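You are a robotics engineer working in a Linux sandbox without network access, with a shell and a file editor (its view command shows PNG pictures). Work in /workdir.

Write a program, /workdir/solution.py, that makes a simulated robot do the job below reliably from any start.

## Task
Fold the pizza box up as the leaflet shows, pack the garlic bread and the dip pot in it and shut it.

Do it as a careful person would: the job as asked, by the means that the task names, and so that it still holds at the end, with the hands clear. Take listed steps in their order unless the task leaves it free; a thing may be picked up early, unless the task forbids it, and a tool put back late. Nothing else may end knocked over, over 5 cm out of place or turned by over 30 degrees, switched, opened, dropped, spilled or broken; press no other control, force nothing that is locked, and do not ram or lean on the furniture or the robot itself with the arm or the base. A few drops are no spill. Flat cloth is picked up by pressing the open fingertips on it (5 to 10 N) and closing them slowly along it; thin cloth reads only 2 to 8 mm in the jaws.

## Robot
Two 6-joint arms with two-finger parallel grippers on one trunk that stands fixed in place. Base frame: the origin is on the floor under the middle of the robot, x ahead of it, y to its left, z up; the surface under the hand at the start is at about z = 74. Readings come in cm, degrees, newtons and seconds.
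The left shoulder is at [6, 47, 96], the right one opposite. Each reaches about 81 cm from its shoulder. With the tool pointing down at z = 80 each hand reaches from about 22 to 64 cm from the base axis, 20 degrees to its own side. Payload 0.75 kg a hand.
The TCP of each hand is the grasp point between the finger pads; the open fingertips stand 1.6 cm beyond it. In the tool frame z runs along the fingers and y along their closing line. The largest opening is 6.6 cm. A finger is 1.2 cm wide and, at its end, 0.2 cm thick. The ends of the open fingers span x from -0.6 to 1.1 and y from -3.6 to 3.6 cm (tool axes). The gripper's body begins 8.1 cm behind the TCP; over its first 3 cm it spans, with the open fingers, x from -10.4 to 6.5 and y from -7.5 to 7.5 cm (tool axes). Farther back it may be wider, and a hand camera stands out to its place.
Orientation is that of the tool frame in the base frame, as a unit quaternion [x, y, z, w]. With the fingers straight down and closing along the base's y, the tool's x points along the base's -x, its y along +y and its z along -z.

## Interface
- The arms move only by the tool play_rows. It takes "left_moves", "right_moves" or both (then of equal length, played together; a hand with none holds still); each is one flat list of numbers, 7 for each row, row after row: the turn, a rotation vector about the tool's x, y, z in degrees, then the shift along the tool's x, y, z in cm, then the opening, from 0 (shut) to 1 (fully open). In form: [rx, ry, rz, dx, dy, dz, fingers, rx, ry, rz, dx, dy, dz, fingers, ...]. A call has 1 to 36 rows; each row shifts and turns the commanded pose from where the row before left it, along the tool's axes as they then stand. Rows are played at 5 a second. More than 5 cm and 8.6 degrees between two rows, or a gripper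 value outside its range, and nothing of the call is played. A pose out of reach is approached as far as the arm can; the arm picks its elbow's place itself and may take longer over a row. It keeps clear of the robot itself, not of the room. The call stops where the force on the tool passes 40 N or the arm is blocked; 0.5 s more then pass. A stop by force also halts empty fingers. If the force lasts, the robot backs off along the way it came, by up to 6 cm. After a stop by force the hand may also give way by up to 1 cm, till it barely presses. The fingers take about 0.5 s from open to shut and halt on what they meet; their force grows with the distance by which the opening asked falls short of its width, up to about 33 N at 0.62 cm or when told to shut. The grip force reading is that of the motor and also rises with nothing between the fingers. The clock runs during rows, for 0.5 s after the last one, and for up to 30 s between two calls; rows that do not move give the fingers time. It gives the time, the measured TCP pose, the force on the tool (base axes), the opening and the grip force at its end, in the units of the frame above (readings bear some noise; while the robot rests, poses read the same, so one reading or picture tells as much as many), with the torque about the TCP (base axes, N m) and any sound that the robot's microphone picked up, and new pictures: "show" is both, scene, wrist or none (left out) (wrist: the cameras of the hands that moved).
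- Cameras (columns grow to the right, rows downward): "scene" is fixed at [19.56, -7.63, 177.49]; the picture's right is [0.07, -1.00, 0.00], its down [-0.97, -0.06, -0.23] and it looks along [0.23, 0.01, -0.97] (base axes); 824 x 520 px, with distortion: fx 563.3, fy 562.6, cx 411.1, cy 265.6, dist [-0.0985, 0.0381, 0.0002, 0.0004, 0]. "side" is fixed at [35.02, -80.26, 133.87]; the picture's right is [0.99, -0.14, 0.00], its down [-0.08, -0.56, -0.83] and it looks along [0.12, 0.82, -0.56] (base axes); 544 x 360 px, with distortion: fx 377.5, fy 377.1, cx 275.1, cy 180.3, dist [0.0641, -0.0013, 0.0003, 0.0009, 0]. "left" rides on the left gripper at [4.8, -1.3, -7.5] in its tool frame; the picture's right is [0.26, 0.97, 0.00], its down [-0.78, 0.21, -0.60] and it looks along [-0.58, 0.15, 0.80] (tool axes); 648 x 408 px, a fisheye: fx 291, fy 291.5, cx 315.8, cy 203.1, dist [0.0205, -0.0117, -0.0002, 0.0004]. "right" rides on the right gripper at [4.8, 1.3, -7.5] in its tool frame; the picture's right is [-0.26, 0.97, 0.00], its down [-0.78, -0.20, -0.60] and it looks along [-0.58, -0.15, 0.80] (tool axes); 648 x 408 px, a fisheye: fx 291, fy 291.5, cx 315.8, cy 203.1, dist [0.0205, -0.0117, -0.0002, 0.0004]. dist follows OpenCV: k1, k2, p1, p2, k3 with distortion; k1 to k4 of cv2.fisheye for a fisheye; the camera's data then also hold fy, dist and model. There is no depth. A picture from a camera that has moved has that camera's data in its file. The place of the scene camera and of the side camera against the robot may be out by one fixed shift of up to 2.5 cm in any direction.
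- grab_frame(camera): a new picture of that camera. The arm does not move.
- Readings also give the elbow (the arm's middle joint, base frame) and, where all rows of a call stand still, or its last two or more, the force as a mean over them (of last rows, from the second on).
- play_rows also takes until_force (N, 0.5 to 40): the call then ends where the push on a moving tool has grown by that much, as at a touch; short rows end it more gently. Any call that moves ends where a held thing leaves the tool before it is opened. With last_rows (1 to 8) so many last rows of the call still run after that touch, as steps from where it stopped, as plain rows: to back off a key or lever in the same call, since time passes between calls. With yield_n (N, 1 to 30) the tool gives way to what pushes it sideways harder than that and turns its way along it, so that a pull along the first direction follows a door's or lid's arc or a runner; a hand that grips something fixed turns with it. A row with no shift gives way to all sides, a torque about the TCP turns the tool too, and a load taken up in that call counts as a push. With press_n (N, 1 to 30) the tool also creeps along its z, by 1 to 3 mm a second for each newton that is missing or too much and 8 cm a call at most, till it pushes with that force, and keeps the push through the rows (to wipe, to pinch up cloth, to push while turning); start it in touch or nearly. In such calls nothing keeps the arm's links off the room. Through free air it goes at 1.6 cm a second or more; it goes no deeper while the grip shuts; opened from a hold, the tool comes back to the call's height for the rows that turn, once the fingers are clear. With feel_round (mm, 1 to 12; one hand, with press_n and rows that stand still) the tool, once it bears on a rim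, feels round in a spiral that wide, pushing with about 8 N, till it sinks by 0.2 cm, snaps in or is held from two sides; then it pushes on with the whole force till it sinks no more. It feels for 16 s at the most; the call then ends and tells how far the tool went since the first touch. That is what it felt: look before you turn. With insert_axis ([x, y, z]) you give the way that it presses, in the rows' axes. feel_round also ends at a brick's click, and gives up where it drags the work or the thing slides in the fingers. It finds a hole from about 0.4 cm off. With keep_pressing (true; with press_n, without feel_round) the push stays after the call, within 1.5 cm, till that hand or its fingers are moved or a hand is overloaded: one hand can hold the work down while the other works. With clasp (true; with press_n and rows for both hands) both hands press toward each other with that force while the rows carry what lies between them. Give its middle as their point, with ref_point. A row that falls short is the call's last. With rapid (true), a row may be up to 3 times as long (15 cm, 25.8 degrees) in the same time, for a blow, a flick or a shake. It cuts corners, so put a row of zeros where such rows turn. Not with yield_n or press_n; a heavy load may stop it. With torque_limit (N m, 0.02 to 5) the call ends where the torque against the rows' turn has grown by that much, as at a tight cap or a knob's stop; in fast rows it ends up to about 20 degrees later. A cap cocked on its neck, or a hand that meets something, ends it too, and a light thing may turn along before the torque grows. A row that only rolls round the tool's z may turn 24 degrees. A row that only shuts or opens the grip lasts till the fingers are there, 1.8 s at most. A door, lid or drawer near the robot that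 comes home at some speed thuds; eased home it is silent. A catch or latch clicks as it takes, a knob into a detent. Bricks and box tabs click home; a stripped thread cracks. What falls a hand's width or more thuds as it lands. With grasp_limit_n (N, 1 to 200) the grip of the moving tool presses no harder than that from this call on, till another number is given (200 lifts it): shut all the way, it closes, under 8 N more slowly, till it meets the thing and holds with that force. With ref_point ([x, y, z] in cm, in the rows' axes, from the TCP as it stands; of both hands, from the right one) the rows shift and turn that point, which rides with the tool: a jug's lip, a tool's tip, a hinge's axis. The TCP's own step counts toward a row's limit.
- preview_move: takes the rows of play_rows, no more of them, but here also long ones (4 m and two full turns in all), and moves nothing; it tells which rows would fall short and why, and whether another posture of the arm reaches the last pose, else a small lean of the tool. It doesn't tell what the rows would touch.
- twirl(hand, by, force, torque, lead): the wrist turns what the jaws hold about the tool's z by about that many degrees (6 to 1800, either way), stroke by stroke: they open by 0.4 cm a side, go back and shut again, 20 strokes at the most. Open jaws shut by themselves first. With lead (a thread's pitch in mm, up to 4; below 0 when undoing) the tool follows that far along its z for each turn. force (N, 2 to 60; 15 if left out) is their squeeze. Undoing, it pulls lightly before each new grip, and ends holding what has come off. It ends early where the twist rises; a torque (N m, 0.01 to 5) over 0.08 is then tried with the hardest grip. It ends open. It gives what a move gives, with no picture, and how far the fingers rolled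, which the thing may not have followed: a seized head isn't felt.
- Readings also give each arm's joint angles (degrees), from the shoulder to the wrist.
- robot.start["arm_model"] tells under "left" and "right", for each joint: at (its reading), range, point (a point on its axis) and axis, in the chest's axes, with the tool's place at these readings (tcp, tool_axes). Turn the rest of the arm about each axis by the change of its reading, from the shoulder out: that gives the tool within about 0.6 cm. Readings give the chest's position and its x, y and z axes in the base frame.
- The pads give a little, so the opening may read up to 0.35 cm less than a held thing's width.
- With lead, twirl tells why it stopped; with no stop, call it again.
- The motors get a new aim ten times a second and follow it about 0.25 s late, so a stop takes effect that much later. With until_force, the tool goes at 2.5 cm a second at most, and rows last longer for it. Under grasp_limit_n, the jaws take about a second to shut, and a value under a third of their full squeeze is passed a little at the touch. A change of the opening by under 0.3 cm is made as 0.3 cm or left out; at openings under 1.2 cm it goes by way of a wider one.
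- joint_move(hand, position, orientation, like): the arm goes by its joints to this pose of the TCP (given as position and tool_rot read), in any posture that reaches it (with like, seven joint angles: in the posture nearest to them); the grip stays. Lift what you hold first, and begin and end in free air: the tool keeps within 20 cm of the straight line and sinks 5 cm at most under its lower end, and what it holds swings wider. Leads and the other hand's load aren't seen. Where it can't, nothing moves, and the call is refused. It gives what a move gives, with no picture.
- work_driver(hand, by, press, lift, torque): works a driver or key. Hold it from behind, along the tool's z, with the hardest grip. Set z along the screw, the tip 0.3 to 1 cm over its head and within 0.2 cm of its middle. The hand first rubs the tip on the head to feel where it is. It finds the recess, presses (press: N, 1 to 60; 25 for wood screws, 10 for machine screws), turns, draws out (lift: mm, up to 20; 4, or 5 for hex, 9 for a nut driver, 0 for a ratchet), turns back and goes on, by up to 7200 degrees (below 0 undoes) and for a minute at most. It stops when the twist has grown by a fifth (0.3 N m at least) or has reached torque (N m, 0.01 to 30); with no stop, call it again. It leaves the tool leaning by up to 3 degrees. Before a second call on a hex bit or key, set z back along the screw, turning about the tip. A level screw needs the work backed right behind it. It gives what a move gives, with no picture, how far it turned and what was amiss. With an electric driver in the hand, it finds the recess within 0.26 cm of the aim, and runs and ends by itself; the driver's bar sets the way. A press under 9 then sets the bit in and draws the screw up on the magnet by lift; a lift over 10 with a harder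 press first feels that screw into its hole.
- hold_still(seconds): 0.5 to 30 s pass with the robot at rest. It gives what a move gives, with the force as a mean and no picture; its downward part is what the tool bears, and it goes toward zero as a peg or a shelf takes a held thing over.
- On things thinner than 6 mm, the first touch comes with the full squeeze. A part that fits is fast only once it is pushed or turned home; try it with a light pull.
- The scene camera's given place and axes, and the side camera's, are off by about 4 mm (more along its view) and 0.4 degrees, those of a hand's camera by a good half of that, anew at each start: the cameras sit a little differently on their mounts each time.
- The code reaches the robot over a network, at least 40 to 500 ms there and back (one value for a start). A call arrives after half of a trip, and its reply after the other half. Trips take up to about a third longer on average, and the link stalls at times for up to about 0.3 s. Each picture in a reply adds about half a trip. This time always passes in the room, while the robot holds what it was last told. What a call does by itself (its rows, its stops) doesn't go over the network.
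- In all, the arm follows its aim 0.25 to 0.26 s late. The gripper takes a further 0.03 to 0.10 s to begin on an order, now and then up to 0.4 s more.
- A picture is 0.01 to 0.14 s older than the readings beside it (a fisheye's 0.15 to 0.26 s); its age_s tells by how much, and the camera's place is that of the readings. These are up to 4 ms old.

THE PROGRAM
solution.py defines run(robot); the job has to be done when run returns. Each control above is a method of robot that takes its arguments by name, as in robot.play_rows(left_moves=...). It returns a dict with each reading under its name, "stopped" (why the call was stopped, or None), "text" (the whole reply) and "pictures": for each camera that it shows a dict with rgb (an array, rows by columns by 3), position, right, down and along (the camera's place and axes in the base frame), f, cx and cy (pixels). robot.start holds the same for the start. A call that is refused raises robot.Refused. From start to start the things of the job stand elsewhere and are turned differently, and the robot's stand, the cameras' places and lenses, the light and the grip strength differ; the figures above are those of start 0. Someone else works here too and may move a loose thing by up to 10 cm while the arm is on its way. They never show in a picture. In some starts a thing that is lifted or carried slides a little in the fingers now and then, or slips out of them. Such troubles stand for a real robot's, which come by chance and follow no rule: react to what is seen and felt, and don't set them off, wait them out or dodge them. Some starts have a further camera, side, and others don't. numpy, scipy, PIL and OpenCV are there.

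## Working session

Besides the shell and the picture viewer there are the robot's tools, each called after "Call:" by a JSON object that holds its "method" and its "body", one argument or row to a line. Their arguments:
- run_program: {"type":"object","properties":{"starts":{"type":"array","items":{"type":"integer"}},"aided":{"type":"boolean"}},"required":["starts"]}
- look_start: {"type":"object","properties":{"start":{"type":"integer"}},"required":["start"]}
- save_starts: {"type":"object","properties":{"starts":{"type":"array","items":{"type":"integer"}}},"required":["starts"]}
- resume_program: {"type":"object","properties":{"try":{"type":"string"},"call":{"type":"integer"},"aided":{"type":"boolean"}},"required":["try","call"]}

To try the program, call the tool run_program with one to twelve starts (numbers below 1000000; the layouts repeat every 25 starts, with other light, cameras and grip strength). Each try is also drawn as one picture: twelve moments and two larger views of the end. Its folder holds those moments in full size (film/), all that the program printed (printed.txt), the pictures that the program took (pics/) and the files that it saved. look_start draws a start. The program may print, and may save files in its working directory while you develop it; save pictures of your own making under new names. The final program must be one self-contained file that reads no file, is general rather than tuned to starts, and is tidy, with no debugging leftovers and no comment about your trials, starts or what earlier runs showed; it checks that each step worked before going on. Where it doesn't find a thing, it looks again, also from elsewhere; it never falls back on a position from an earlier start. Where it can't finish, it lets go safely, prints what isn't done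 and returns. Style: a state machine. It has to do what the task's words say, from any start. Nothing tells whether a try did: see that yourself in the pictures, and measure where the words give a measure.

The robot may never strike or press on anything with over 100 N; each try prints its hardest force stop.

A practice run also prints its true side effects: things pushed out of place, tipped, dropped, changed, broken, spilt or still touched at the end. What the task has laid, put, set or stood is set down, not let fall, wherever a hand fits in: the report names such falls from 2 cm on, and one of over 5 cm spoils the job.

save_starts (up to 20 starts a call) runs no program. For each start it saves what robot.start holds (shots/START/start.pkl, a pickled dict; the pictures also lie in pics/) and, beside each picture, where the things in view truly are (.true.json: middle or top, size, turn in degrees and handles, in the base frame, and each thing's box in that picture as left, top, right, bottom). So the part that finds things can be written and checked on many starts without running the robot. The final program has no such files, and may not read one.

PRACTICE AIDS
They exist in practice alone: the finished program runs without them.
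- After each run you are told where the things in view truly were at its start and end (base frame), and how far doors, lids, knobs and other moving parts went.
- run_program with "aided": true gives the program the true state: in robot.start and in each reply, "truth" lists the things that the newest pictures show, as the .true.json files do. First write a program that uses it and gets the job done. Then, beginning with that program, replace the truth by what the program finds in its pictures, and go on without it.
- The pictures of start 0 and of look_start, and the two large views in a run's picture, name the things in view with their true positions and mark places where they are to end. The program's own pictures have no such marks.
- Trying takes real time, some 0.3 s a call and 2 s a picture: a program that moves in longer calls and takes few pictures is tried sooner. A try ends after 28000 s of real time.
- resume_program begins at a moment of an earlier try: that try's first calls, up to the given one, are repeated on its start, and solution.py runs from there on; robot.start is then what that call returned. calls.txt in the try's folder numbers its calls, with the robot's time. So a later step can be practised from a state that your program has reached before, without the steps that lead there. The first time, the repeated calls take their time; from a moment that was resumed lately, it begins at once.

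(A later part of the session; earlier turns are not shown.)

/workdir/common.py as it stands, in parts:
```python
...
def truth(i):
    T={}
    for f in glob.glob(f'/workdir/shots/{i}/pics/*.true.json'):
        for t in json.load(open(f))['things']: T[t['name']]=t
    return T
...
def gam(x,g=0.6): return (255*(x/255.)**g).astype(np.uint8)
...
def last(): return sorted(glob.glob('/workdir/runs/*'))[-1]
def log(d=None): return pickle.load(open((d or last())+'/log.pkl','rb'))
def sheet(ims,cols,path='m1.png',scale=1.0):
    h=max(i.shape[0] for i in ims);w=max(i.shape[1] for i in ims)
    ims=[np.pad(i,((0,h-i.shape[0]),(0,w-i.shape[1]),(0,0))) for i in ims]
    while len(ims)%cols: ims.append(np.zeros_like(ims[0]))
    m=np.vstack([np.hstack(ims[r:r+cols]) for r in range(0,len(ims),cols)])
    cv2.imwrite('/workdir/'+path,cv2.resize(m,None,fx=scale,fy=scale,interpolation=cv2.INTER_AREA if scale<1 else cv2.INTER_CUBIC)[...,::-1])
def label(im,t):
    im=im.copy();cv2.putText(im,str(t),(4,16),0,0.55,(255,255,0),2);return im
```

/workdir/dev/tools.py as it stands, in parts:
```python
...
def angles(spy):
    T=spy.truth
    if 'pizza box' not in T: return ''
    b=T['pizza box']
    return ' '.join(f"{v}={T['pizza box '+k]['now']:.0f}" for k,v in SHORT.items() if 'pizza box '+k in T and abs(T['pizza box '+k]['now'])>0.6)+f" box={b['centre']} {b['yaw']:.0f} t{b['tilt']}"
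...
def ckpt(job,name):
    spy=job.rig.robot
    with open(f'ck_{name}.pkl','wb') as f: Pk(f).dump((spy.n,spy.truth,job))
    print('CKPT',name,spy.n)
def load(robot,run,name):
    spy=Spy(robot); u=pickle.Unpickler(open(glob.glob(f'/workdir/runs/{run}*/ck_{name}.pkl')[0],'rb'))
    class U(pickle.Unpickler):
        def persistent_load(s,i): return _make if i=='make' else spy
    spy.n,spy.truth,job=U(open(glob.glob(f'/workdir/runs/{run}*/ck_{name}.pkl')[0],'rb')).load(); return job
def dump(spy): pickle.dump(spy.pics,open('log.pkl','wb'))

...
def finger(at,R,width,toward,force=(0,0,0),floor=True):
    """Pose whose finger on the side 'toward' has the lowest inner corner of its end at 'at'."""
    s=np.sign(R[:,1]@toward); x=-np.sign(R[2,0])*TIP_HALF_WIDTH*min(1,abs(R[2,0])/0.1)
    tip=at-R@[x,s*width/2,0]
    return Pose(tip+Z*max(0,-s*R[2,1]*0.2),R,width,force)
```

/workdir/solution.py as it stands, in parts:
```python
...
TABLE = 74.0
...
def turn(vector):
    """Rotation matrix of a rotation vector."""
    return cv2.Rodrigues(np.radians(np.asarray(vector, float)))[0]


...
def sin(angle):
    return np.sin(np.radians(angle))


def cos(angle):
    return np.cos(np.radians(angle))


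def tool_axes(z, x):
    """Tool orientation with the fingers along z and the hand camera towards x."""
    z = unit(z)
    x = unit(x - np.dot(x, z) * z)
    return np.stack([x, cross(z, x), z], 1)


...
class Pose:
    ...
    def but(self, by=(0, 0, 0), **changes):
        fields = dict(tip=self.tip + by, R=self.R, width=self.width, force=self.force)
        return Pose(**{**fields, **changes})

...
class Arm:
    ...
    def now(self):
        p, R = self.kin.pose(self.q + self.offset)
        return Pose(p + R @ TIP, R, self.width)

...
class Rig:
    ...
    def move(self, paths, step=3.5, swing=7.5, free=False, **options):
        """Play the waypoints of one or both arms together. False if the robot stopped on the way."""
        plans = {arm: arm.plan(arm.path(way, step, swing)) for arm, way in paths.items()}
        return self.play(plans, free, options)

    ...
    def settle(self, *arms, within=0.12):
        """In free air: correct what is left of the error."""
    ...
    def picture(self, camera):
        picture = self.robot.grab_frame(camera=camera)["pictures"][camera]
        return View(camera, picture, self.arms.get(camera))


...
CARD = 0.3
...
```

```bash
cd /workdir && cat src/c_see.py dev/tools.py dev/e4.py dev/e5.py common.py
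```

```text
# ---------------------------------------------------------------- cameras

class Camera:
    def __init__(self, data, position, axes):
        self.data, self.position, self.axes = data, position, axes

    def moved(self, shift, rotation):
        return Camera(self.data, self.position + shift, turn(rotation) @ self.axes)

    def project(self, points):
        """Pixels of points; those behind the camera land far outside the picture."""
        local = (points - self.position) @ self.axes
        x, y, z = local[..., 0], local[..., 1], local[..., 2]
        k = self.data["dist"]
        if self.data["model"] == "fisheye":
            r = np.hypot(x, y) + 1e-9
            t = np.minimum(np.arctan2(r, z), 1.6)
            s = t * t
            scale = t * (1 + s * (k[0] + s * (k[1] + s * (k[2] + s * k[3])))) / r
            a, b = x * scale, y * scale
        else:
            x, y = np.clip(x / np.maximum(z, 1e-3), -1.4, 1.4), np.clip(y / np.maximum(z, 1e-3), -1.4, 1.4)
            s = x * x + y * y
            scale = 1 + s * (k[0] + s * (k[1] + s * k[4]))
            a = x * scale + 2 * k[2] * x * y + k[3] * (s + 2 * x * x)
            b = y * scale + k[2] * (s + 2 * y * y) + 2 * k[3] * x * y
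        return np.stack([self.data["f"] * a + self.data["cx"], self.data["fy"] * b + self.data["cy"]], -1)

    def normals(self, points, tangents, outwards):
        """Pixels of points on edges, and the edges' outward normals in the picture."""
        at = self.project(points)
        t = self.project(points + 0.05 * tangents) - at
        n = np.c_[t[:, 1], -t[:, 0]] / (np.linalg.norm(t, axis=1)[:, None] + 1e-9)
        return at, n * np.where(((self.project(points + 0.05 * outwards) - at) * n).sum(1) < 0, -1, 1)[:, None]


def sample(image, pixels, outside=0.0):
    return map_coordinates(image, [pixels[..., 1], pixels[..., 0]], order=1, cval=outside)


def peaks(response, offsets):
    """Place and height of the highest point of each row, and whether it lies inside the row."""
    i, j = np.arange(len(response)), response.argmax(1)
    k = np.clip(j, 1, response.shape[1] - 2)
    a, b, c = response[i, k - 1], response[i, k], response[i, k + 1]
    fine = np.clip(0.5 * (a - c) / (a - 2 * b + c - 1e-9), -0.5, 0.5)
    return offsets[k] + fine * (offsets[1] - offsets[0]), b, j == k


class View:
    """A picture with the pose that the robot gives for it."""

    def __init__(self, name, picture, arm):
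        self.name, self.arm, self.rgb = name, arm, picture["rgb"]
        data = {key: picture[key] for key in ("f", "fy", "cx", "cy", "dist", "model")}
        axes = np.stack([picture["right"], picture["down"], picture["along"]], 1)
        self.given = Camera(data, np.array(picture["position"], float), Rotation.from_matrix(axes).as_matrix())
        if arm:
            self.q, self.width = arm.q, arm.width
            p, R = arm.kin.pose(arm.q)
            self.mount = Camera(data, (self.given.position - p) @ R, R.T @ self.given.axes)
        self.smooth = cv2.GaussianBlur(self.rgb.astype(np.float32), (0, 0), 0.8)
        self.balance(np.ones(3))

    def balance(self, grey):
        """Brightness and brownness of each pixel, given the colour of something grey."""
        self.colour = self.smooth * (grey.mean() / grey).astype(np.float32)
        self.light = self.colour.sum(2)
        self.brown = (self.colour[..., 0] - self.colour[..., 2]) / (self.light + 20)

    def camera(self, error):
        """The true camera; error is its shift and turn, followed for a hand camera by the joint offsets."""
        if not self.arm:
            return self.given.moved(error[:3], error[3:6])
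        p, R = self.arm.kin.pose(self.q + error[6:])
        mount = self.mount.moved(error[:3], error[3:6])
        return Camera(mount.data, p + R @ mount.position, R @ mount.axes)

    def table_colour(self, camera, centre):
        """Median colour of the bare table round a place."""
        x, y = np.meshgrid(np.arange(-10, 22, 1.0), np.arange(-45, 45, 1.0))
        pixels = camera.project(np.stack([centre[0] + x, centre[1] + y, np.full(x.shape, TABLE)], -1).reshape(-1, 3))
        colours = np.stack([sample(self.smooth[..., c], pixels) for c in range(3)], 1)
        light = colours.sum(1)
        if np.count_nonzero(light > 30) < 100:
            return None
        colours = colours[light > 0.55 * np.percentile(light[light > 30], 80)]
        warmth = (colours[:, 0] - colours[:, 2]) / colours.sum(1)
        return np.median(colours[warmth < np.percentile(warmth, 10) + 0.04], 0)


# ---------------------------------------------------------------- the flat blank and calibration

CARD = 0.3
HALF_OUTLINE = [(0, -19.97), (3.3, -19.97), (3.4, -20.27), (6.9, -20.27), (7.0, -19.97), (8.65, -19.97), (8.8, -15.3),
                (9.4, -15.35), (13.0, -15.35), (13.85, -13.5), (14.04, -9.3), (14.04, 9.3), (13.85, 13.1), (13.0, 14.95),
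                (9.4, 14.95), (9.0, 15.2), (10.9, 16.3), (12.84, 19.7), (12.84, 30.65), (8.8, 32.25), (8.75, 32.87),
                (8.14, 32.87), (7.24, 37.02), (0, 37.02)]
OUTLINE = np.array(HALF_OUTLINE + [(-u, v) for u, v in HALF_OUTLINE[::-1]], float)


def edge_points(polygon, spacing):
    """Points along the longer edges of an anticlockwise polygon, with their outward normals."""
    points, normals = [], []
    for a, b in zip(polygon, np.roll(polygon, -1, 0)):
        length = np.linalg.norm(b - a)
        if length > 1.5:
            d = (b - a) / length
            for s in np.arange(0.4, length - 0.39, spacing):
                points.append([*(a + s * d), 0])
                normals.append([d[1], -d[0], 0])
    return np.array(points), np.array(normals)


OUTLINE_POINTS, OUTLINE_NORMALS = edge_points(OUTLINE, 0.6)


def on_table(place, points):
    """Points of the blank in the base frame; place is its x, y and turn."""
    return points @ turn(Z * place[2]).T + [place[0], place[1], TABLE]


def table_map(view, camera, layer, cell, height=TABLE + CARD):
    """A layer of a picture laid on the table top. Rows run along x from 0, columns along y from -80."""
    x, y = np.meshgrid(np.arange(0, 90, cell), np.arange(-80, 80, cell), indexing="ij")
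    pixels = camera.project(np.stack([x, y, np.full(x.shape, height)], -1)).astype(np.float32)
    return cv2.remap(layer, pixels[..., 0], pixels[..., 1], cv2.INTER_LINEAR)


def match_blank(view, camera, turns, near=None):
    """Where the blank's shape fits the brown of a picture best: its place and the fit."""
    cell, half = 0.5, 84
    lit = view.light > 0.4 * np.percentile(view.light, 75)
    evidence = table_map(view, camera, (np.clip((view.brown - 0.1) / 0.06, -1, 1) * lit).astype(np.float32), cell)
    evidence = np.pad(evidence, half)
    if near is not None:
        i, j = int(near[0] / cell), int((near[1] + 80) / cell)
        corner = np.maximum([i - 10, j - 10], 0)
        evidence = evidence[corner[0]:i + 11 + 2 * half, corner[1]:j + 11 + 2 * half]
    else:
        corner = np.zeros(2)
    best = (-np.inf, None)
    for angle in turns:
        shape = np.zeros((2 * half + 1, 2 * half + 1), np.uint8)
        corners = OUTLINE @ turn(Z * angle)[:2, :2].T / cell + half
        cv2.fillPoly(shape, [np.round(corners[:, ::-1] * 16).astype(np.int32)], 1, shift=4)
        pattern = 2.0 * shape.astype(np.float32) - cv2.dilate(shape, np.ones((11, 11), np.uint8))
        _, score, _, (j, i) = cv2.minMaxLoc(cv2.matchTemplate(evidence, pattern, cv2.TM_CCORR))
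        if score / np.abs(pattern).sum() > best[0]:
            best = (score / np.abs(pattern).sum(), np.array([(i + corner[0]) * cell, (j + corner[1]) * cell - 80, angle]))
    return best[1], best[0]


def outline_edges(view, camera, place, reach):
    """Points of the blank's outline, with the pixels and normals of the edges found near them."""
    points, outwards = on_table(place, OUTLINE_POINTS), OUTLINE_NORMALS @ turn(Z * place[2]).T
    lift = np.outer(((camera.position - points) * outwards).sum(1) < 0, Z) * CARD
    at, n = camera.normals(points + lift, np.cross(Z, outwards), outwards)
    offsets = np.arange(-reach - 4, reach + 4.01, 0.5)
    line = at[:, None] + offsets[None, :, None] * n[:, None]
    brown, light = sample(view.brown, line), sample(view.light, line)
    response = brown[:, 5:-11] - brown[:, 11:-5]
    response[(light[:, 16:] < 0.55 * light[:, :-16]) | (brown[:, :-16] < 0.09)] = 0
    offset, height, inside = peaks(response, offsets[8:-8])
    good = inside & (height > 0.05)
    return (OUTLINE_POINTS + lift)[good], (at + offset[:, None] * n)[good], n[good]


def edge_misfit(camera, points, pixels, normals):
    return ((camera.project(points) - pixels) * normals).sum(1)


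def finger_outline(width):
    """Points, tangents and outward directions of the edges near the fingertips, in tool axes."""
    rows = []
    for s in (1, -1):
        for t in np.linspace(0.3, 2.0, 6):
            rows.append(([0.1 + 0.3 * t, s * width / 2, TIP[2]], X, Z))
            rows.append(([-0.16 - 0.2 * t, s * width / 2, 1.6 - t], [-0.2, 0, -1], -X))
            rows.append(([0.88 + 0.21 * t, s * (width / 2 + 0.15 + 0.41 * t), 1.6 - t], [0.21, s * 0.41, -1], X))
    return [np.array(column, float) for column in zip(*rows)]


def finger_edges(view, error, reach):
    points, tangents, outwards = finger_outline(view.width)
    at, n = view.mount.moved(error[:3], error[3:6]).normals(points, tangents, outwards)
    offsets = np.arange(-reach - 1, reach + 1.01, 0.25)
    light = sample(view.light, at[:, None] + offsets[None, :, None] * n[:, None])
    offset, height, good = peaks(light[:, 8:] - light[:, :-8], offsets[4:-4])
    good &= height > 25
    return points[good], (at + offset[:, None] * n)[good], n[good]


def align_view(view, camera, place):
    """The outline's edges in one view, found by shifting and turning that view's camera alone."""
    seen, _ = match_blank(view, camera, place[2] + np.arange(-9, 9.1, 1.5), near=place)
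    x = np.zeros(6)
    for reach in (16, 10, 6, 3):
        points, pixels, normals = outline_edges(view, camera.moved(x[:3], x[3:]), seen, reach)
        world = on_table(seen, points)
        x = least_squares(lambda x: np.r_[edge_misfit(camera.moved(x[:3], x[3:]), world, pixels, normals), x[:3], x[3:] / 3],
                          x, loss="cauchy", f_scale=max(0.7, reach / 6), max_nfev=15).x
    return points, pixels, normals


SPREAD = {"hand": np.r_[[0.25] * 3, [0.25] * 3, 0.6, 0.4, 0.4, 1.5, 0.8, 3.0], "fixed": np.r_[[1.5] * 3, [0.4] * 3]}


def calibrate(views, place):
    """Find the blank's place and each camera's errors together, from views of the flat blank.

    Returns the place, the errors by camera and the share of the edges that fit."""
    spread = {v.name: SPREAD["hand" if v.arm else "fixed"] for v in views}
    ends = np.cumsum([3] + [len(s) for s in spread.values()])
    slots = {name: slice(a, b) for name, a, b in zip(spread, ends, ends[1:])}
    x = np.r_[place, np.zeros(ends[-1] - 3)]
    for reach in (None, 6, 3, 3):
        if reach:
            edges = [outline_edges(v, v.camera(x[slots[v.name]]), x[:3], reach) for v in views]
        else:
            edges = [align_view(v, v.camera(x[slots[v.name]]), place) for v in views]
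        fingers = [(v, finger_edges(v, x[slots[v.name]], reach or 14)) for v in views if v.arm and v.width > 6]

        def misfit(x):
            parts = [edge_misfit(v.camera(x[slots[v.name]]), on_table(x[:3], e[0]), *e[1:]) for v, e in zip(views, edges)]
            parts += [edge_misfit(v.mount.moved(*x[slots[v.name]][:6].reshape(2, 3)), *e) for v, e in fingers]
            return np.concatenate(parts)

        def cost(x):
            e, scale = misfit(x), 1.0 if reach else 3.0
            soft = np.sign(e) * scale * np.sqrt(np.log1p((e / scale) ** 2))
            return np.r_[soft / 3, x[3:] / np.concatenate(list(spread.values()))]

        x = least_squares(cost, x, max_nfev=12).x
    return x[:3], {name: x[slot] for name, slot in slots.items()}, np.mean(np.abs(misfit(x)) < 1.2)


# ---- dev tools
import pickle, glob, time
np.set_printoptions(precision=2, suppress=True, linewidth=200)
class Spy:
    def __init__(s,r): s.r=r; s.n=0; s.truth={t['name']:t for t in r.start.get('truth') or []}; s.Refused=r.Refused; s.start=r.start; s.pics=[]; s.time=0; s.tag=''
    def __getattr__(s,a):
        f=getattr(s.r,a)
        def call(**k):
            s.n+=1; r=f(**k); s.last=r if 'time' in r else s.__dict__.get('last'); s.time=r.get('time',s.time)
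            s.truth.update({t['name']:t for t in r.get('truth') or []})
            for c,p in (r.get('pictures') or {}).items(): s.pics.append(dict(n=s.n,tag=s.tag,cam=c,pic=p,truth=dict(s.truth),r={k:v for k,v in (s.last or s.start).items() if k not in('pictures','truth','text','arm_model')}))
            for l in r['text'].split('\n'):
                if any(w in l for w in('sound','heard','click','thud')): print('   SOUND',s.n,l[:120])
            return r
        return call
SHORT={'left side':'Ls','right side':'Rs','left front ear':'Lfe','right front ear':'Rfe','left back ear':'Lbe','right back ear':'Rbe','front wall':'fw','wall top':'wt','inner wall':'iw','back wall':'bw','lid':'lid','left lid wing':'Lw','right lid wing':'Rw','lid flap':'fl'}
def angles(spy):
    T=spy.truth
    if 'pizza box' not in T: return ''
    b=T['pizza box']
    return ' '.join(f"{v}={T['pizza box '+k]['now']:.0f}" for k,v in SHORT.items() if 'pizza box '+k in T and abs(T['pizza box '+k]['now'])>0.6)+f" box={b['centre']} {b['yaw']:.0f} t{b['tilt']}"
def _make(n): return object.__new__(globals()[n])
class Pk(pickle.Pickler):
    def persistent_id(s,o): return 'make' if o is _make else 'spy' if isinstance(o,Spy) else None
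    def reducer_override(s,o):
        n=type(o).__name__
        if not isinstance(o,type) and globals().get(n) is type(o) and type(o).__module__==Spy.__module__: return _make,(n,),o.__dict__
        return NotImplemented
def ckpt(job,name):
    spy=job.rig.robot
    with open(f'ck_{name}.pkl','wb') as f: Pk(f).dump((spy.n,spy.truth,job))
    print('CKPT',name,spy.n)
def load(robot,run,name):
    spy=Spy(robot); u=pickle.Unpickler(open(glob.glob(f'/workdir/runs/{run}*/ck_{name}.pkl')[0],'rb'))
    class U(pickle.Unpickler):
        def persistent_load(s,i): return _make if i=='make' else spy
    spy.n,spy.truth,job=U(open(glob.glob(f'/workdir/runs/{run}*/ck_{name}.pkl')[0],'rb')).load(); return job
def dump(spy): pickle.dump(spy.pics,open('log.pkl','wb'))

class J: pass
def finger(at,R,width,toward,force=(0,0,0),floor=True):
    """Pose whose finger on the side 'toward' has the lowest inner corner of its end at 'at'."""
    s=np.sign(R[:,1]@toward); x=-np.sign(R[2,0])*TIP_HALF_WIDTH*min(1,abs(R[2,0])/0.1)
    tip=at-R@[x,s*width/2,0]
    return Pose(tip+Z*max(0,-s*R[2,1]*0.2),R,width,force)
def cal(robot):
    spy=Spy(robot); rig=Rig(spy); job=J(); job.rig=rig; t0=time.process_time()
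    for a in rig.arms.values(): rig.jump(a,Pose([28,a.side*52,104],DOWN,6.6))
    views=[rig.picture(c) for c in rig.cameras if c not in HANDS]
    def bal(v,centre):
        g=v.table_colour(v.given,centre)
        if g is not None: v.balance(g)
    for v in views: bal(v,[42,0])
    place,score=match_blank(views[0],views[0].given,np.r_[-60:61:3,120:241:3]); print('coarse',place,score,angles(spy))
    mid=on_table(place,np.array([0,8.,0]))
    for k in range(5):
      for a in rig.arms.values():
        s=a.side
        dx,dy,h,z,x=[(-4,20,26,(0,-.1,-1),(-1,-.2,0)),(-6,16,16,(0,-.6,-1),(-1,.5,0)),(-8,17,20,(.1,-.7,-1),(-.2,1,0)),(2,22,14,(.2,-.3,-1),(.6,1,0)),(-10,24,22,(.4,-.2,-1),(-1,1,0))][k]
        m=np.array([1,s,1]); job.__dict__.setdefault('w',{})[a]=[Pose([40+dx,mid[1]+s*dy,TABLE+h],tool_axes(m*z,-m*x*[1,1,1]*-1),6.6)]
      rig.move(job.w,free=True)
      for a in rig.arms.values():
        v=rig.picture(a.name); bal(v,place); views.append(v)
    t1=time.process_time(); place,err,share=calibrate(views,place); print(place,share,time.process_time()-t1)
    for k,e in err.items(): print(k,e)
    for a in rig.arms.values(): a.offset=err[a.name][6:]; a.goal=a.now()
    job.place,job.err=place,err; del job.w
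    job.t0=spy.truth['pizza box']['centre']; ckpt(job,'cal'); return job
def run(robot):
    job=cal(robot); rig=job.rig; spy=rig.robot; L,F=rig.arms['left'],rig.arms['right']
    B=turn(Z*job.place[2]); U,V=B[:,0],B[:,1]; o=np.r_[job.place[:2],TABLE]; W=lambda u,v,w:o+B@[u,v,w]
    def st(tag,a=F): print(tag,'err',(a.now().tip-a.goal.tip)@B,'F',spy.last[a.name+'_contact_force'],angles(spy))
    RL=tool_axes(-Z-0.7*V+0.2*U,V)
    hold=finger(W(0,7,CARD),RL,0,U)
    rig.move({L:[hold.but(8*Z),hold.but(0.8*Z)]},free=True); rig.settle(L); st('over',L)
    rig.move({L:[hold,hold.but(force=-12*Z)]},step=.4); st('hold',L)
    for sd in (-1,1):
        N=sd*U; R=tool_axes(-Z+0.8*V-0.15*N,-V); P=lambda r,w,f=0:finger(W(sd*r,-3,w),R,6.6,N,-f*N)
        rig.move({F:[P(14.7,8),P(14.7,0.6)]},free=True); rig.settle(F); st('over')
        rig.move({F:[P(14.7,0.0)]},step=.3); st('down')
        rig.move({F:[P(13.95,0.0),P(13.95,0.0,5)]},step=.3); st('push'); rig.picture('right'); ckpt(job,f'p{sd}')
        for a in (5,10,20,35,50):
            rig.move({F:[P(9.17+4.8*cos(a),4.8*sin(a)*(1-a/300),5 if a<21 else 0)]},step=.3); st(f'arc{a}')
        rig.move({F:[P(9.17+4.8*cos(a)+.15,3.5) for a in (70,90)]},step=.5); st('90')
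        rig.move({F:[P(12.5,3.5)]},step=.5); st('release')
        for a in (110,130):
            rig.move({F:[P(9.3+3.5*cos(a),3.5*sin(a))]},step=.5); st(f'{a}')
            rig.move({F:[P(12,3.5)]},step=.5); st('release')
        rig.move({F:[P(12,9)]})
    rig.picture('side'); rig.take(spy.hold_still(seconds=10)); st('wait'); ckpt(job,'sides'); dump(spy)
import pickle,json,glob,numpy as np,cv2
def truth(i):
    T={}
    for f in glob.glob(f'/workdir/shots/{i}/pics/*.true.json'):
        for t in json.load(open(f))['things']: T[t['name']]=t
    return T
def start(i): return pickle.load(open(f'/workdir/shots/{i}/start.pkl','rb'))
def project(c,P):
    P=np.asarray(P,float).reshape(-1,3)-np.array(c['position'])
    X=P@np.array(c['right']);Y=P@np.array(c['down']);Z=P@np.array(c['along'])
    d=np.array(c['dist'])
    if c['model']=='fisheye':
        r=np.hypot(X,Y);th=np.arctan2(r,Z);t2=th*th
        td=th*(1+d[0]*t2+d[1]*t2**2+d[2]*t2**3+d[3]*t2**4)
        x=X/np.maximum(r,1e-9)*td;y=Y/np.maximum(r,1e-9)*td
    else:
        a=X/Z;b=Y/Z;r2=a*a+b*b;k=1+d[0]*r2+d[1]*r2**2+d[4]*r2**3
        x=a*k+2*d[2]*a*b+d[3]*(r2+2*a*a);y=b*k+d[2]*(r2+2*b*b)+2*d[3]*a*b
    return np.stack([c['f']*x+c['cx'],c['fy']*y+c['cy']],-1)
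def ortho(c,o,yaw,ur,vr,res,z=74.3):
    u=np.arange(ur[0],ur[1],res);v=np.arange(vr[0],vr[1],res)
    U,V=np.meshgrid(u,v);cs,sn=np.cos(np.radians(yaw)),np.sin(np.radians(yaw))
    P=np.stack([o[0]+cs*U-sn*V,o[1]+sn*U+cs*V,np.full(U.shape,z)],-1)
    px=project(c,P).reshape(U.shape+(2,)).astype(np.float32)
    return cv2.remap(c['rgb'],px[...,0],px[...,1],cv2.INTER_CUBIC)
from scipy.spatial.transform import Rotation as Rot
np.set_printoptions(precision=2, suppress=True, linewidth=200)
def plane(c,o,a,b,ar,br,res):
    U,V=np.meshgrid(np.arange(ar[0],ar[1],res),np.arange(br[0],br[1],res))
    P=np.asarray(o)+U[...,None]*a+V[...,None]*b
    px=project(c,P).reshape(U.shape+(2,)).astype(np.float32)
    return cv2.remap(c['rgb'],px[...,0],px[...,1],cv2.INTER_CUBIC)
def gam(x,g=0.6): return (255*(x/255.)**g).astype(np.uint8)
def pose(r,h): return np.array(r[h+'_position']),Rot.from_quat(r[h+'_tool_rot']).as_matrix()
def last(): return sorted(glob.glob('/workdir/runs/*'))[-1]
def log(d=None): return pickle.load(open((d or last())+'/log.pkl','rb'))
def sheet(ims,cols,path='m1.png',scale=1.0):
    h=max(i.shape[0] for i in ims);w=max(i.shape[1] for i in ims)
    ims=[np.pad(i,((0,h-i.shape[0]),(0,w-i.shape[1]),(0,0))) for i in ims]
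    while len(ims)%cols: ims.append(np.zeros_like(ims[0]))
    m=np.vstack([np.hstack(ims[r:r+cols]) for r in range(0,len(ims),cols)])
    cv2.imwrite('/workdir/'+path,cv2.resize(m,None,fx=scale,fy=scale,interpolation=cv2.INTER_AREA if scale<1 else cv2.INTER_CUBIC)[...,::-1])
def label(im,t):
    im=im.copy();cv2.putText(im,str(t),(4,16),0,0.55,(255,255,0),2);return im
```

View /workdir/start0/pics/000_scene.png

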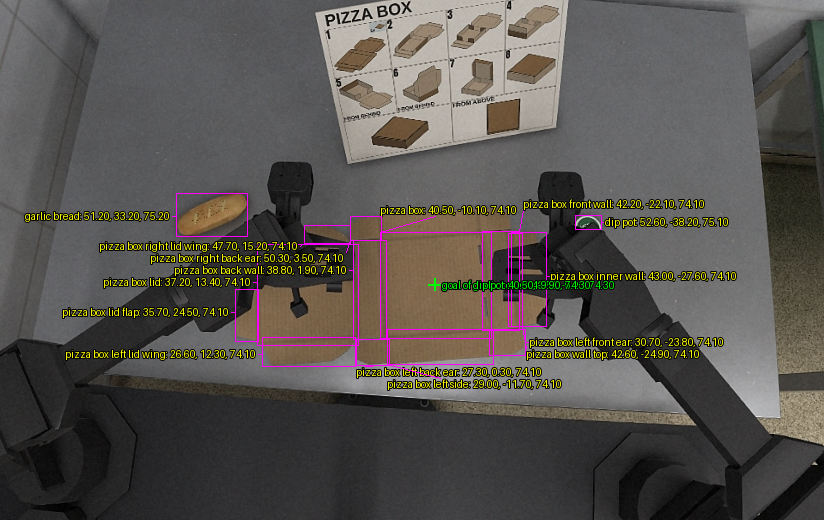

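```bash
cd /workdir && cat runs/012_start1/printed.txt | cut -c1-200 | head -50; ls runs/012_start1; head -30 runs/012_start1/calls.txt | cut -c1-150
```

```text
coarse [39. -2.  9.] 0.83352864  box=[38.6, -1.4, 74.1] 7 t0
[38.85 -1.79  7.32] 0.9130836800739713 3.890220195
scene [ 0.08  0.28 -0.91  0.07 -0.01 -0.47]
side [ 0.5   0.41 -0.    0.19 -0.08 -0.23]
left [-0.39  0.07  0.45  0.13 -0.11 -0.12 -0.53 -0.24  0.08  1.81 -0.34  0.04]
right [-0.13 -0.09  0.02  0.07  0.    0.1   0.26 -0.26  0.59 -2.2  -0.71 -0.08]
CKPT cal 19
over err [ 0.03 -0.09 -0.01] F [-7.5, 7.1, 9.3]  box=[38.6, -1.4, 74.1] 7 t0
hold err [ 0.07  0.01 -0.17] F [-7.8, 9.5, 23.5]  box=[38.6, -1.5, 74.1] 7 t0
over err [ 0.03  0.01 -0.03] F [-5.8, -8.9, 7.5]  box=[38.7, -1.5, 74.1] 7 t0
down err [0.06 0.07 0.16] F [-6.4, -7.2, 8.2]  box=[38.7, -1.5, 74.1] 7 t0
push err [-0.23  0.21  0.16] F [-9.6, -9.1, 9.9]  box=[38.7, -1.5, 74.1] 7 t0
CKPT p-1 27
arc5 err [-0.02  0.02 -0.06] F [7.5, 10.9, -11.9] Ls=2 box=[38.7, -1.6, 74.1] 8 t0
arc10 err [ 0.27 -0.03  0.16] F [4.9, 7.4, -10.4] Ls=1 box=[38.7, -1.6, 74.1] 8 t0
arc20 err [ 0.39 -0.13  0.25] F [-2.4, -2.3, -7.5] Ls=1 box=[38.7, -1.6, 74.1] 8 t0
arc35 err [-0.16 -0.01  0.01] F [-1.2, 0.3, -7.0] Ls=1 box=[38.7, -1.6, 74.1] 8 t0
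arc50 err [-0.22 -0.01 -0.05] F [-3.5, -1.8, -7.6] Ls=1 box=[38.7, -1.6, 74.1] 8 t0
90 err [-0.33 -0.03 -0.27] F [-10.8, -9.6, 4.3] Ls=1 box=[38.7, -1.6, 74.1] 8 t0
release err [0.   0.02 0.13] F [10.4, 10.1, -9.2] Ls=1 box=[38.7, -1.6, 74.1] 7 t0
110 err [-0.4   0.07 -0.07] F [-10.7, -9.6, 4.0] Ls=1 box=[38.7, -1.6, 74.1] 7 t0
release err [-0.06  0.02  0.11] F [10.7, 9.4, -9.5] Ls=1 box=[38.8, -1.6, 74.1] 7 t0
130 err [-0.37 -0.04 -0.23] F [-10.4, -9.8, 5.4] Ls=1 box=[38.8, -1.6, 74.1] 7 t0
release err [0.04 0.02 0.1 ] F [10.2, 9.7, -9.3] Ls=1 box=[38.8, -1.6, 74.1] 7 t0
over err [-0.21 -0.2  -0.28] F [4.7, 4.2, 3.8] Ls=1 box=[38.8, -1.6, 74.1] 7 t0
down err [0.05 0.06 0.13] F [-23.9, -16.6, 5.7] Ls=1 box=[38.8, -1.6, 74.1] 7 t0
push err [0.19 0.01 0.27] F [32.1, 18.8, -8.4] Ls=1 Rs=2 box=[38.7, -1.7, 74.1] 7 t0
CKPT p1 46
arc5 err [-0.08 -0.2  -0.12] F [14.6, 9.3, -9.7] Ls=1 Rs=2 box=[38.6, -1.7, 74.1] 6 t0
arc10 err [-0.04 -0.24 -0.29] F [30.1, 17.4, -11.0] Ls=1 Rs=4 box=[38.5, -1.8, 74.1] 6 t0
arc20 err [-0.69  0.13 -0.44] F [25.4, 16.4, -10.4] Ls=1 box=[38.4, -1.8, 74.1] 5 t0
arc35 err [-0.11  0.32  0.21] F [26.8, 16.5, -8.0] Ls=1 box=[38.4, -1.8, 74.1] 5 t0
arc50 err [-0.03  0.29  0.22] F [25.8, 16.1, -6.8] Ls=1 box=[38.4, -1.8, 74.1] 5 t0
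90 err [0.09 0.09 0.12] F [21.7, 14.0, -6.3] Ls=1 box=[38.4, -1.8, 74.1] 5 t0
release err [-0.29  0.14 -0.06] F [-23.3, -14.6, 3.0] Ls=1 box=[38.4, -1.8, 74.1] 5 t0
110 err [0.05 0.13 0.23] F [19.8, 13.5, -8.9] Ls=1 box=[38.4, -1.8, 74.1] 5 t0
release err [-0.31  0.19  0.05] F [-22.5, -13.5, 2.7] Ls=1 box=[38.4, -1.8, 74.1] 5 t0
130 err [0.06 0.07 0.17] F [19.3, 11.8, -8.3] Ls=1 box=[38.4, -1.8, 74.1] 5 t0
release err [-0.33  0.12 -0.03] F [-22.1, -13.3, 3.6] Ls=1 box=[38.4, -1.8, 74.1] 5 t0
wait err [-0.05  0.03  0.4 ] F [5.3, 4.4, -6.4] Ls=1 box=[38.4, -1.8, 74.1] 5 t0
CKPT sides 60
calls.txt
ck_cal.pkl
ck_p-1.pkl
ck_p1.pkl
ck_sides.pkl
film
film.png
log.pkl
pics
printed.txt
solution.py
1 2.0 s joint_move
2 4.0 s joint_move
3 4.1 s grab_frame
4 4.2 s grab_frame
5 7.4 s play_rows
6 7.4 s grab_frame
7 7.5 s grab_frame
8 9.4 s play_rows
9 9.5 s grab_frame
10 9.6 s grab_frame
11 12.0 s play_rows
12 12.1 s grab_frame
13 12.2 s grab_frame
14 14.2 s play_rows
15 14.3 s grab_frame
16 14.4 s grab_frame
17 17.3 s play_rows
18 17.3 s grab_frame
19 17.5 s grab_frame
20 24.5 s play_rows
21 25.3 s play_rows
22 26.4 s play_rows
23 29.2 s play_rows
24 30.0 s play_rows
25 30.9 s play_rows
26 32.3 s play_rows
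27 32.4 s grab_frame
28 33.4 s play_rows
29 34.4 s play_rows
30 35.6 s play_rows
```

```bash
cd /workdir && cat > dev/e6.py <<'EOF'
def run(robot):
    job=load(robot,'012','cal'); rig=job.rig; spy=rig.robot; L,F=rig.arms['left'],rig.arms['right']
    B=turn(Z*job.place[2]); U,V=B[:,0],B[:,1]; o=np.r_[job.place[:2],TABLE]; W=lambda u,v,w:o+B@[u,v,w]
    def st(tag,a=F): print(tag,'err',(a.now().tip-a.goal.tip)@B,'F',np.round(spy.last[a.name+'_contact_force']@B),'w',a.width,spy.last[a.name+'_gripper_force'],'Ls',spy.truth['pizza box left side']['now'],angles(spy))
    RL=tool_axes(-Z-0.7*V,V)
    hold=finger(W(3.3,5,CARD),RL,6.6,U)
    rig.move({L:[hold.but(8*Z),hold.but(0.8*Z)]},free=True); rig.settle(L)
    rig.move({L:[hold,hold.but(force=-15*Z)]},step=.4); st('hold',L)
    N=-U; ckpt(job,'held')
    R=tool_axes(-Z-0.15*N+0.0*V,-V); P=lambda r,w,f=0,wd=6.6:finger(W(-r,-7,w),R,6.6,N,-f*Z).but(width=wd)
    rig.move({F:[P(14.9,8),P(14.9,0.6)]},free=True); rig.settle(F); st('over')
    rig.move({F:[P(14.9,0.0),P(14.9,0,3)]},step=.3); st('down')
    rig.move({F:[P(14.9,0,3,0)]*6},grasp_limit_n=6); st('shut'); rig.picture('right')
    for w in (0.15,0.3,0.5,0.8,1.2,1.8,2.5,3.2):
        rig.move({F:[P(14.9,w,0,0)]},step=.2); st(f'up{w}')
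    rig.picture('right');rig.picture('side')
    dump(spy)
EOF
cat src/[a-c]_*.py dev/tools.py dev/e4.py dev/e6.py > solution.py
```

```text
(no output)
```

Call:
{"method": "resume_program", "body": {
  "try": "012_start1",
  "call": 19,
  "aided": true
}}

```text
start 1: the program ran to its end; ended at 48 s after 21 calls; force stops 0; side effects: pizza box is still touched; picture: runs/013_start1/film.png
truly, at the start (base frame, cm): pizza box middle [38.6, -1.4, 74.1], turned 7.0 degrees; garlic bread middle [56.6, 39.3, 75.2], turned 115.0 degrees; pizza box inside top [38.5, -1.2, 74.3], turned 7.0 degrees; dip pot middle [41.4, -38.5, 75.1], turned 73.0 degrees; pizza box back wall middle [37.0, 10.6, 74.1], turned to -0.0 degrees (shut 90.0, open 0.0); pizza box left back ear middle [25.5, 9.0, 74.1], turned to 0.0 degrees (shut 90.0, open 0.0); pizza box lid middle [35.5, 22.1, 74.1], turned to 0.0 degrees (shut 90.0, open 0.0); pizza box left lid wing middle [24.9, 21.1, 74.1], turned to 0.0 degrees (shut 90.0, open 0.0); pizza box right back ear middle [48.5, 12.1, 74.1], turned to 0.0 degrees (shut 90.0, open 0.0); pizza box left side middle [27.0, -2.9, 74.1], turned to 0.0 degrees (shut 90.0, open 0.0); pizza box left front ear middle [28.7, -15.1, 74.1], turned to -0.0 degrees (shut 90.0, open 0.0); pizza box right lid wing middle [46.0, 23.8, 74.1], turned to 0.0 degrees (shut 90.0, open 0.0); pizza box front wall middle [40.1, -13.4, 74.1], turned to -0.0 degrees (shut 90.0, open 0.0); pizza box wall top middle [40.5, -16.2, 74.1], turned to -0.0 degrees (shut 90.0, open 0.0); pizza box inner wall middle [40.9, -18.9, 74.1], turned to 0.0 degrees (shut 90.0, open 0.0); pizza box right side middle [50.1, 0.1, 74.1], turned to 0.0 degrees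 (shut 90.0, open 0.0)
truly, at the end (base frame, cm): pizza box middle [39.1, -1.6, 74.1], turned 9.0 degrees; garlic bread middle [56.6, 39.3, 75.2], turned 115.0 degrees; pizza box inside top [39.1, -1.5, 74.3], turned 9.0 degrees; dip pot middle [41.4, -38.5, 75.1], turned 73.0 degrees; pizza box back wall middle [37.3, 10.4, 74.2], turned to 0.0 degrees (shut 90.0, open 0.0); pizza box left front ear middle [29.5, -15.4, 74.2], turned to 0.0 degrees (shut 90.0, open 0.0); pizza box left side middle [27.6, -3.3, 74.2], turned to 0.0 degrees (shut 90.0, open 0.0); pizza box right side middle [50.6, 0.1, 74.2], turned to 0.0 degrees (shut 90.0, open 0.0); pizza box left back ear middle [25.9, 8.6, 74.2], turned to 0.0 degrees (shut 90.0, open 0.0); pizza box right back ear middle [48.8, 12.0, 74.2], turned to 0.0 degrees (shut 90.0, open 0.0); pizza box front wall middle [40.9, -13.6, 74.2], turned to 0.0 degrees (shut 90.0, open 0.0); pizza box wall top middle [41.3, -16.4, 74.2], turned to -0.0 degrees (shut 90.0, open 0.0); pizza box inner wall middle [41.7, -19.1, 74.2], turned to -0.0 degrees (shut 90.0, open 0.0); pizza box lid middle [35.6, 21.8, 74.2], turned to -0.0 degrees (shut 90.0, open 0.0); pizza box right front ear middle [52.4, -12.0, 74.2], turned to 0.0 degrees (shut 90.0, open 0.0); pizza box left lid wing middle [25.1, 20.6, 74.2], turned to 0.0 degrees (shut 90.0, open 0.0)
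truly, parts that move: pizza box back wall turns from 90 (shut) to 0 (open) degrees: -0 at the start, -0 to -0 on the way, 0 at the end; pizza box left back ear turns from 90 (shut) to 0 (open) degrees: 0 at the start, 0 to 0 on the way, 0 at the end; pizza box lid turns from 90 (shut) to 0 (open) degrees: 0 at the start, 0 to 0 on the way, -0 at the end; pizza box left lid wing turns from 90 (shut) to 0 (open) degrees: 0 at the start, 0 to 0 on the way, 0 at the end; pizza box right back ear turns from 90 (shut) to 0 (open) degrees: 0 at the start, 0 to 0 on the way, 0 at the end; pizza box left side turns from 90 (shut) to 0 (open) degrees: 0 at the start, 0 to 5.6 on the way, 0 at the end; pizza box left front ear turns from 90 (shut) to 0 (open) degrees: -0 at the start, -0 to -0 on the way, 0 at the end; pizza box right lid wing turns from 90 (shut) to 0 (open) degrees: 0 at the start, 0 to 0 on the way, 0 at the end
hold err [-0.05  0.12 -0.16] F [-8. 15. 29.] w 6.52 0.0 Ls 0.0  box=[38.6, -1.5, 74.1] 7 t0
CKPT held 24
over err [-0.05 -0.07  0.05] F [ 1.  2. -7.] w 6.6 0.0 Ls 0.0  box=[38.6, -1.6, 74.1] 7 t0
down err [0.05 0.02 0.09] F [-1. -2. 12.] w 6.6 0.0 Ls 0.0  box=[38.7, -1.6, 74.1] 7 t0
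shut err [-0.7   0.15 -0.2 ] F [-7. -1. 14.] w 3.2 4.4 Ls -0.0  box=[38.7, -1.6, 74.1] 7 t0
up0.15 err [-0.66  0.07 -0.27] F [ -1.   8. -11.] w 2.88 3.7 Ls 0.8 Ls=1 box=[38.8, -1.6, 74.1] 8 t0
up0.3 err [-0.72 -0.03 -0.36] F [ 1. 11. -9.] w 2.48 4.6 Ls 2.2 Ls=2 box=[38.9, -1.6, 74.1] 8 t0
up0.5 err [-0.71 -0.03 -0.52] F [  2.  11. -11.] w 2.48 3.6 Ls 2.7 Ls=3 box=[39.0, -1.6, 74.1] 8 t0
up0.8 err [-0.78 -0.02 -0.55] F [ -2.   5. -12.] w 2.08 3.6 Ls 5.6 Ls=6 box=[39.0, -1.6, 74.1] 8 t0
up1.2 err [-0.12 -0.14  0.02] F [ 0.  1. -7.] w 0.0 0.2 Ls 0.0  box=[39.1, -1.6, 74.1] 9 t0
up1.8 err [-0.05 -0.03  0.01] F [ 0.  0. -9.] w 0.0 0.5 Ls 0.0  box=[39.1, -1.6, 74.1] 9 t0
up2.5 err [-0.01 -0.11 -0.01] F [-1. -2. -8.] w 0.0 0.2 Ls 0.0  box=[39.1, -1.6, 74.1] 9 t0
up3.2 err [-0.02 -0.16 -0.06] F [-1. -1. -9.] w 0.0 0.5 Ls 0.0  box=[39.1, -1.6, 74.1] 9 t0
```

```bash
cd /workdir && cat > dev/e6.py <<'EOF'
def run(robot):
    job=load(robot,'013','held'); rig=job.rig; spy=rig.robot; L,F=rig.arms['left'],rig.arms['right']
    B=turn(Z*job.place[2]); U,V=B[:,0],B[:,1]; o=np.r_[job.place[:2],TABLE]; W=lambda u,v,w:o+B@[u,v,w]
    def st(tag,a=F): print(tag,'err',(a.now().tip-a.goal.tip)@B,'F',np.round(spy.last[a.name+'_contact_force']@B),'w',a.width,spy.last[a.name+'_gripper_force'],'Ls',spy.truth['pizza box left side']['now'],angles(spy))
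    N=-U
    R=tool_axes(-Z-0.12*N+0.0*V,-V); P=lambda r,w,f=0,wd=6.6:finger(W(-r,-3,w),R,6.6,N,-f*Z).but(width=wd)
    rig.move({F:[P(14.5,8),P(14.5,0.6)]},free=True); rig.settle(F); st('over')
    rig.move({F:[P(14.5,0.0),P(14.5,0,3)]},step=.3); st('down')
    rig.move({F:[P(13.3,0,3)]},step=.4); st('push')
    rig.move({F:[P(9.17+4.0*cos(a),4.8*sin(a)) for a in (12,24,36,48)]},step=2); st('arc')
    rig.picture('right');rig.picture('side')
    rig.move({F:[P(16,3.5)]},step=2); st('release')
    dump(spy)
EOF
cat src/[a-c]_*.py dev/tools.py dev/e4.py dev/e6.py > solution.py
```

```text
(no output)
```

Call:
{"method": "resume_program", "body": {
  "try": "013_start1",
  "call": 24,
  "aided": true
}}

```text
start 1: the program ran to its end; ended at 34 s after 9 calls; force stops 0; side effects: pizza box is still touched; picture: runs/014_start1/film.png
truly, at the start (base frame, cm): pizza box middle [38.6, -1.4, 74.1], turned 7.0 degrees; garlic bread middle [56.6, 39.3, 75.2], turned 115.0 degrees; pizza box inside top [38.5, -1.2, 74.3], turned 7.0 degrees; dip pot middle [41.4, -38.5, 75.1], turned 73.0 degrees; pizza box back wall middle [37.0, 10.6, 74.1], turned to -0.0 degrees (shut 90.0, open 0.0); pizza box left back ear middle [25.5, 9.0, 74.1], turned to 0.0 degrees (shut 90.0, open 0.0); pizza box lid middle [35.5, 22.1, 74.1], turned to 0.0 degrees (shut 90.0, open 0.0); pizza box left lid wing middle [24.9, 21.1, 74.1], turned to 0.0 degrees (shut 90.0, open 0.0); pizza box right back ear middle [48.5, 12.1, 74.1], turned to 0.0 degrees (shut 90.0, open 0.0); pizza box left side middle [27.0, -2.9, 74.1], turned to 0.0 degrees (shut 90.0, open 0.0); pizza box left front ear middle [28.7, -15.1, 74.1], turned to -0.0 degrees (shut 90.0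, open 0.0); pizza box right lid wing middle [46.0, 23.8, 74.1], turned to 0.0 degrees (shut 90.0, open 0.0); pizza box front wall middle [40.1, -13.4, 74.1], turned to -0.0 degrees (shut 90.0, open 0.0); pizza box wall top middle [40.5, -16.2, 74.1], turned to -0.0 degrees (shut 90.0, open 0.0); pizza box inner wall middle [40.9, -18.9, 74.1], turned to 0.0 degrees (shut 90.0, open 0.0); pizza box right side middle [50.1, 0.1, 74.1], turned to 0.0 degrees (shut 90.0, open 0.0)
truly, at the end (base frame, cm): pizza box middle [38.7, -1.6, 74.1], turned 8.0 degrees; garlic bread middle [56.6, 39.3, 75.2], turned 115.0 degrees; pizza box inside top [38.7, -1.5, 74.3], turned 8.0 degrees; dip pot middle [41.4, -38.5, 75.1], turned 73.0 degrees; pizza box left side middle [27.2, -3.1, 74.2], turned to 0.4 degrees (shut 90.0, open 0.0); pizza box back wall middle [37.1, 10.4, 74.2], turned to 0.0 degrees (shut 90.0, open 0.0); pizza box left front ear middle [28.8, -15.3, 74.2], turned to 0.0 degrees (shut 90.0, open 0.0); pizza box right side middle [50.2, -0.1, 74.2], turned to 0.0 degrees (shut 90.0, open 0.0); pizza box left back ear middle [25.6, 8.8, 74.2], turned to 0.0 degrees (shut 90.0, open 0.0); pizza box right back ear middle [48.6, 11.9, 74.2], turned to 0.0 degrees (shut 90.0, open 0.0); pizza box front wall middle [40.3, -13.6, 74.2], turned to 0.0 degrees (shut 90.0, open 0.0); pizza box lid middle [35.6, 21.9, 74.2], turned to -0.0 degrees (shut 90.0, open 0.0); pizza box wall top middle [40.7, -16.4, 74.2], turned to -0.0 degrees (shut 90.0, open 0.0); pizza box inner wall middle [41.0, -19.1, 74.2], turned to -0.0 degrees (shut 90.0, open 0.0); pizza box right front ear middle [51.8, -12.2, 74.2], turned to 0.0 degrees (shut 90.0, open 0.0); pizza box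 left lid wing middle [25.0, 20.8, 74.2], turned to 0.0 degrees (shut 90.0, open 0.0)
truly, parts that move: pizza box back wall turns from 90 (shut) to 0 (open) degrees: -0 at the start, -0 to -0 on the way, 0 at the end; pizza box left back ear turns from 90 (shut) to 0 (open) degrees: 0 at the start, 0 to 0 on the way, 0 at the end; pizza box lid turns from 90 (shut) to 0 (open) degrees: 0 at the start, 0 to 0 on the way, -0 at the end; pizza box left lid wing turns from 90 (shut) to 0 (open) degrees: 0 at the start, 0 to 0 on the way, 0 at the end; pizza box right back ear turns from 90 (shut) to 0 (open) degrees: 0 at the start, 0 to 0 on the way, 0 at the end; pizza box left side turns from 90 (shut) to 0 (open) degrees: 0 at the start, 0 to 0.4 on the way, 0.4 at the end; pizza box left front ear turns from 90 (shut) to 0 (open) degrees: -0 at the start, -0 to -0 on the way, 0 at the end; pizza box right lid wing turns from 90 (shut) to 0 (open) degrees: 0 at the start, 0 to 0 on the way, 0 at the end
over err [-0.06  0.08  0.05] F [ 9. 15. -7.] w 6.6 0.1 Ls 0.0  box=[38.6, -1.6, 74.1] 7 t0
down err [-0.03 -0.01  0.15] F [-1. -2. 11.] w 6.56 0.1 Ls 0.0  box=[38.7, -1.6, 74.1] 7 t0
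push err [-1.11  0.06  0.06] F [-18. -17.  14.] w 6.6 0.3 Ls 0.0  box=[38.7, -1.6, 74.1] 7 t0
arc err [-0.19 -0.19 -0.08] F [-4. -3. -8.] w 6.6 0.0 Ls 0.4  box=[38.7, -1.6, 74.1] 8 t0
release err [ 0.05  0.04 -0.03] F [ 9. 15. -6.] w 6.6 0.1 Ls 0.4  box=[38.7, -1.6, 74.1] 8 t0
```

```bash
cd /workdir && python3 -c "
from common import *
a=log('runs/013_start1'); b=log('runs/014_start1')
ims=[label(gam(p['pic']['rgb'],0.7),(p['n'],p['cam'])) for p in a+b]
print(len(ims))
sheet([ims[0],ims[2],ims[3],ims[4]],2)
"
```

```text
5
```

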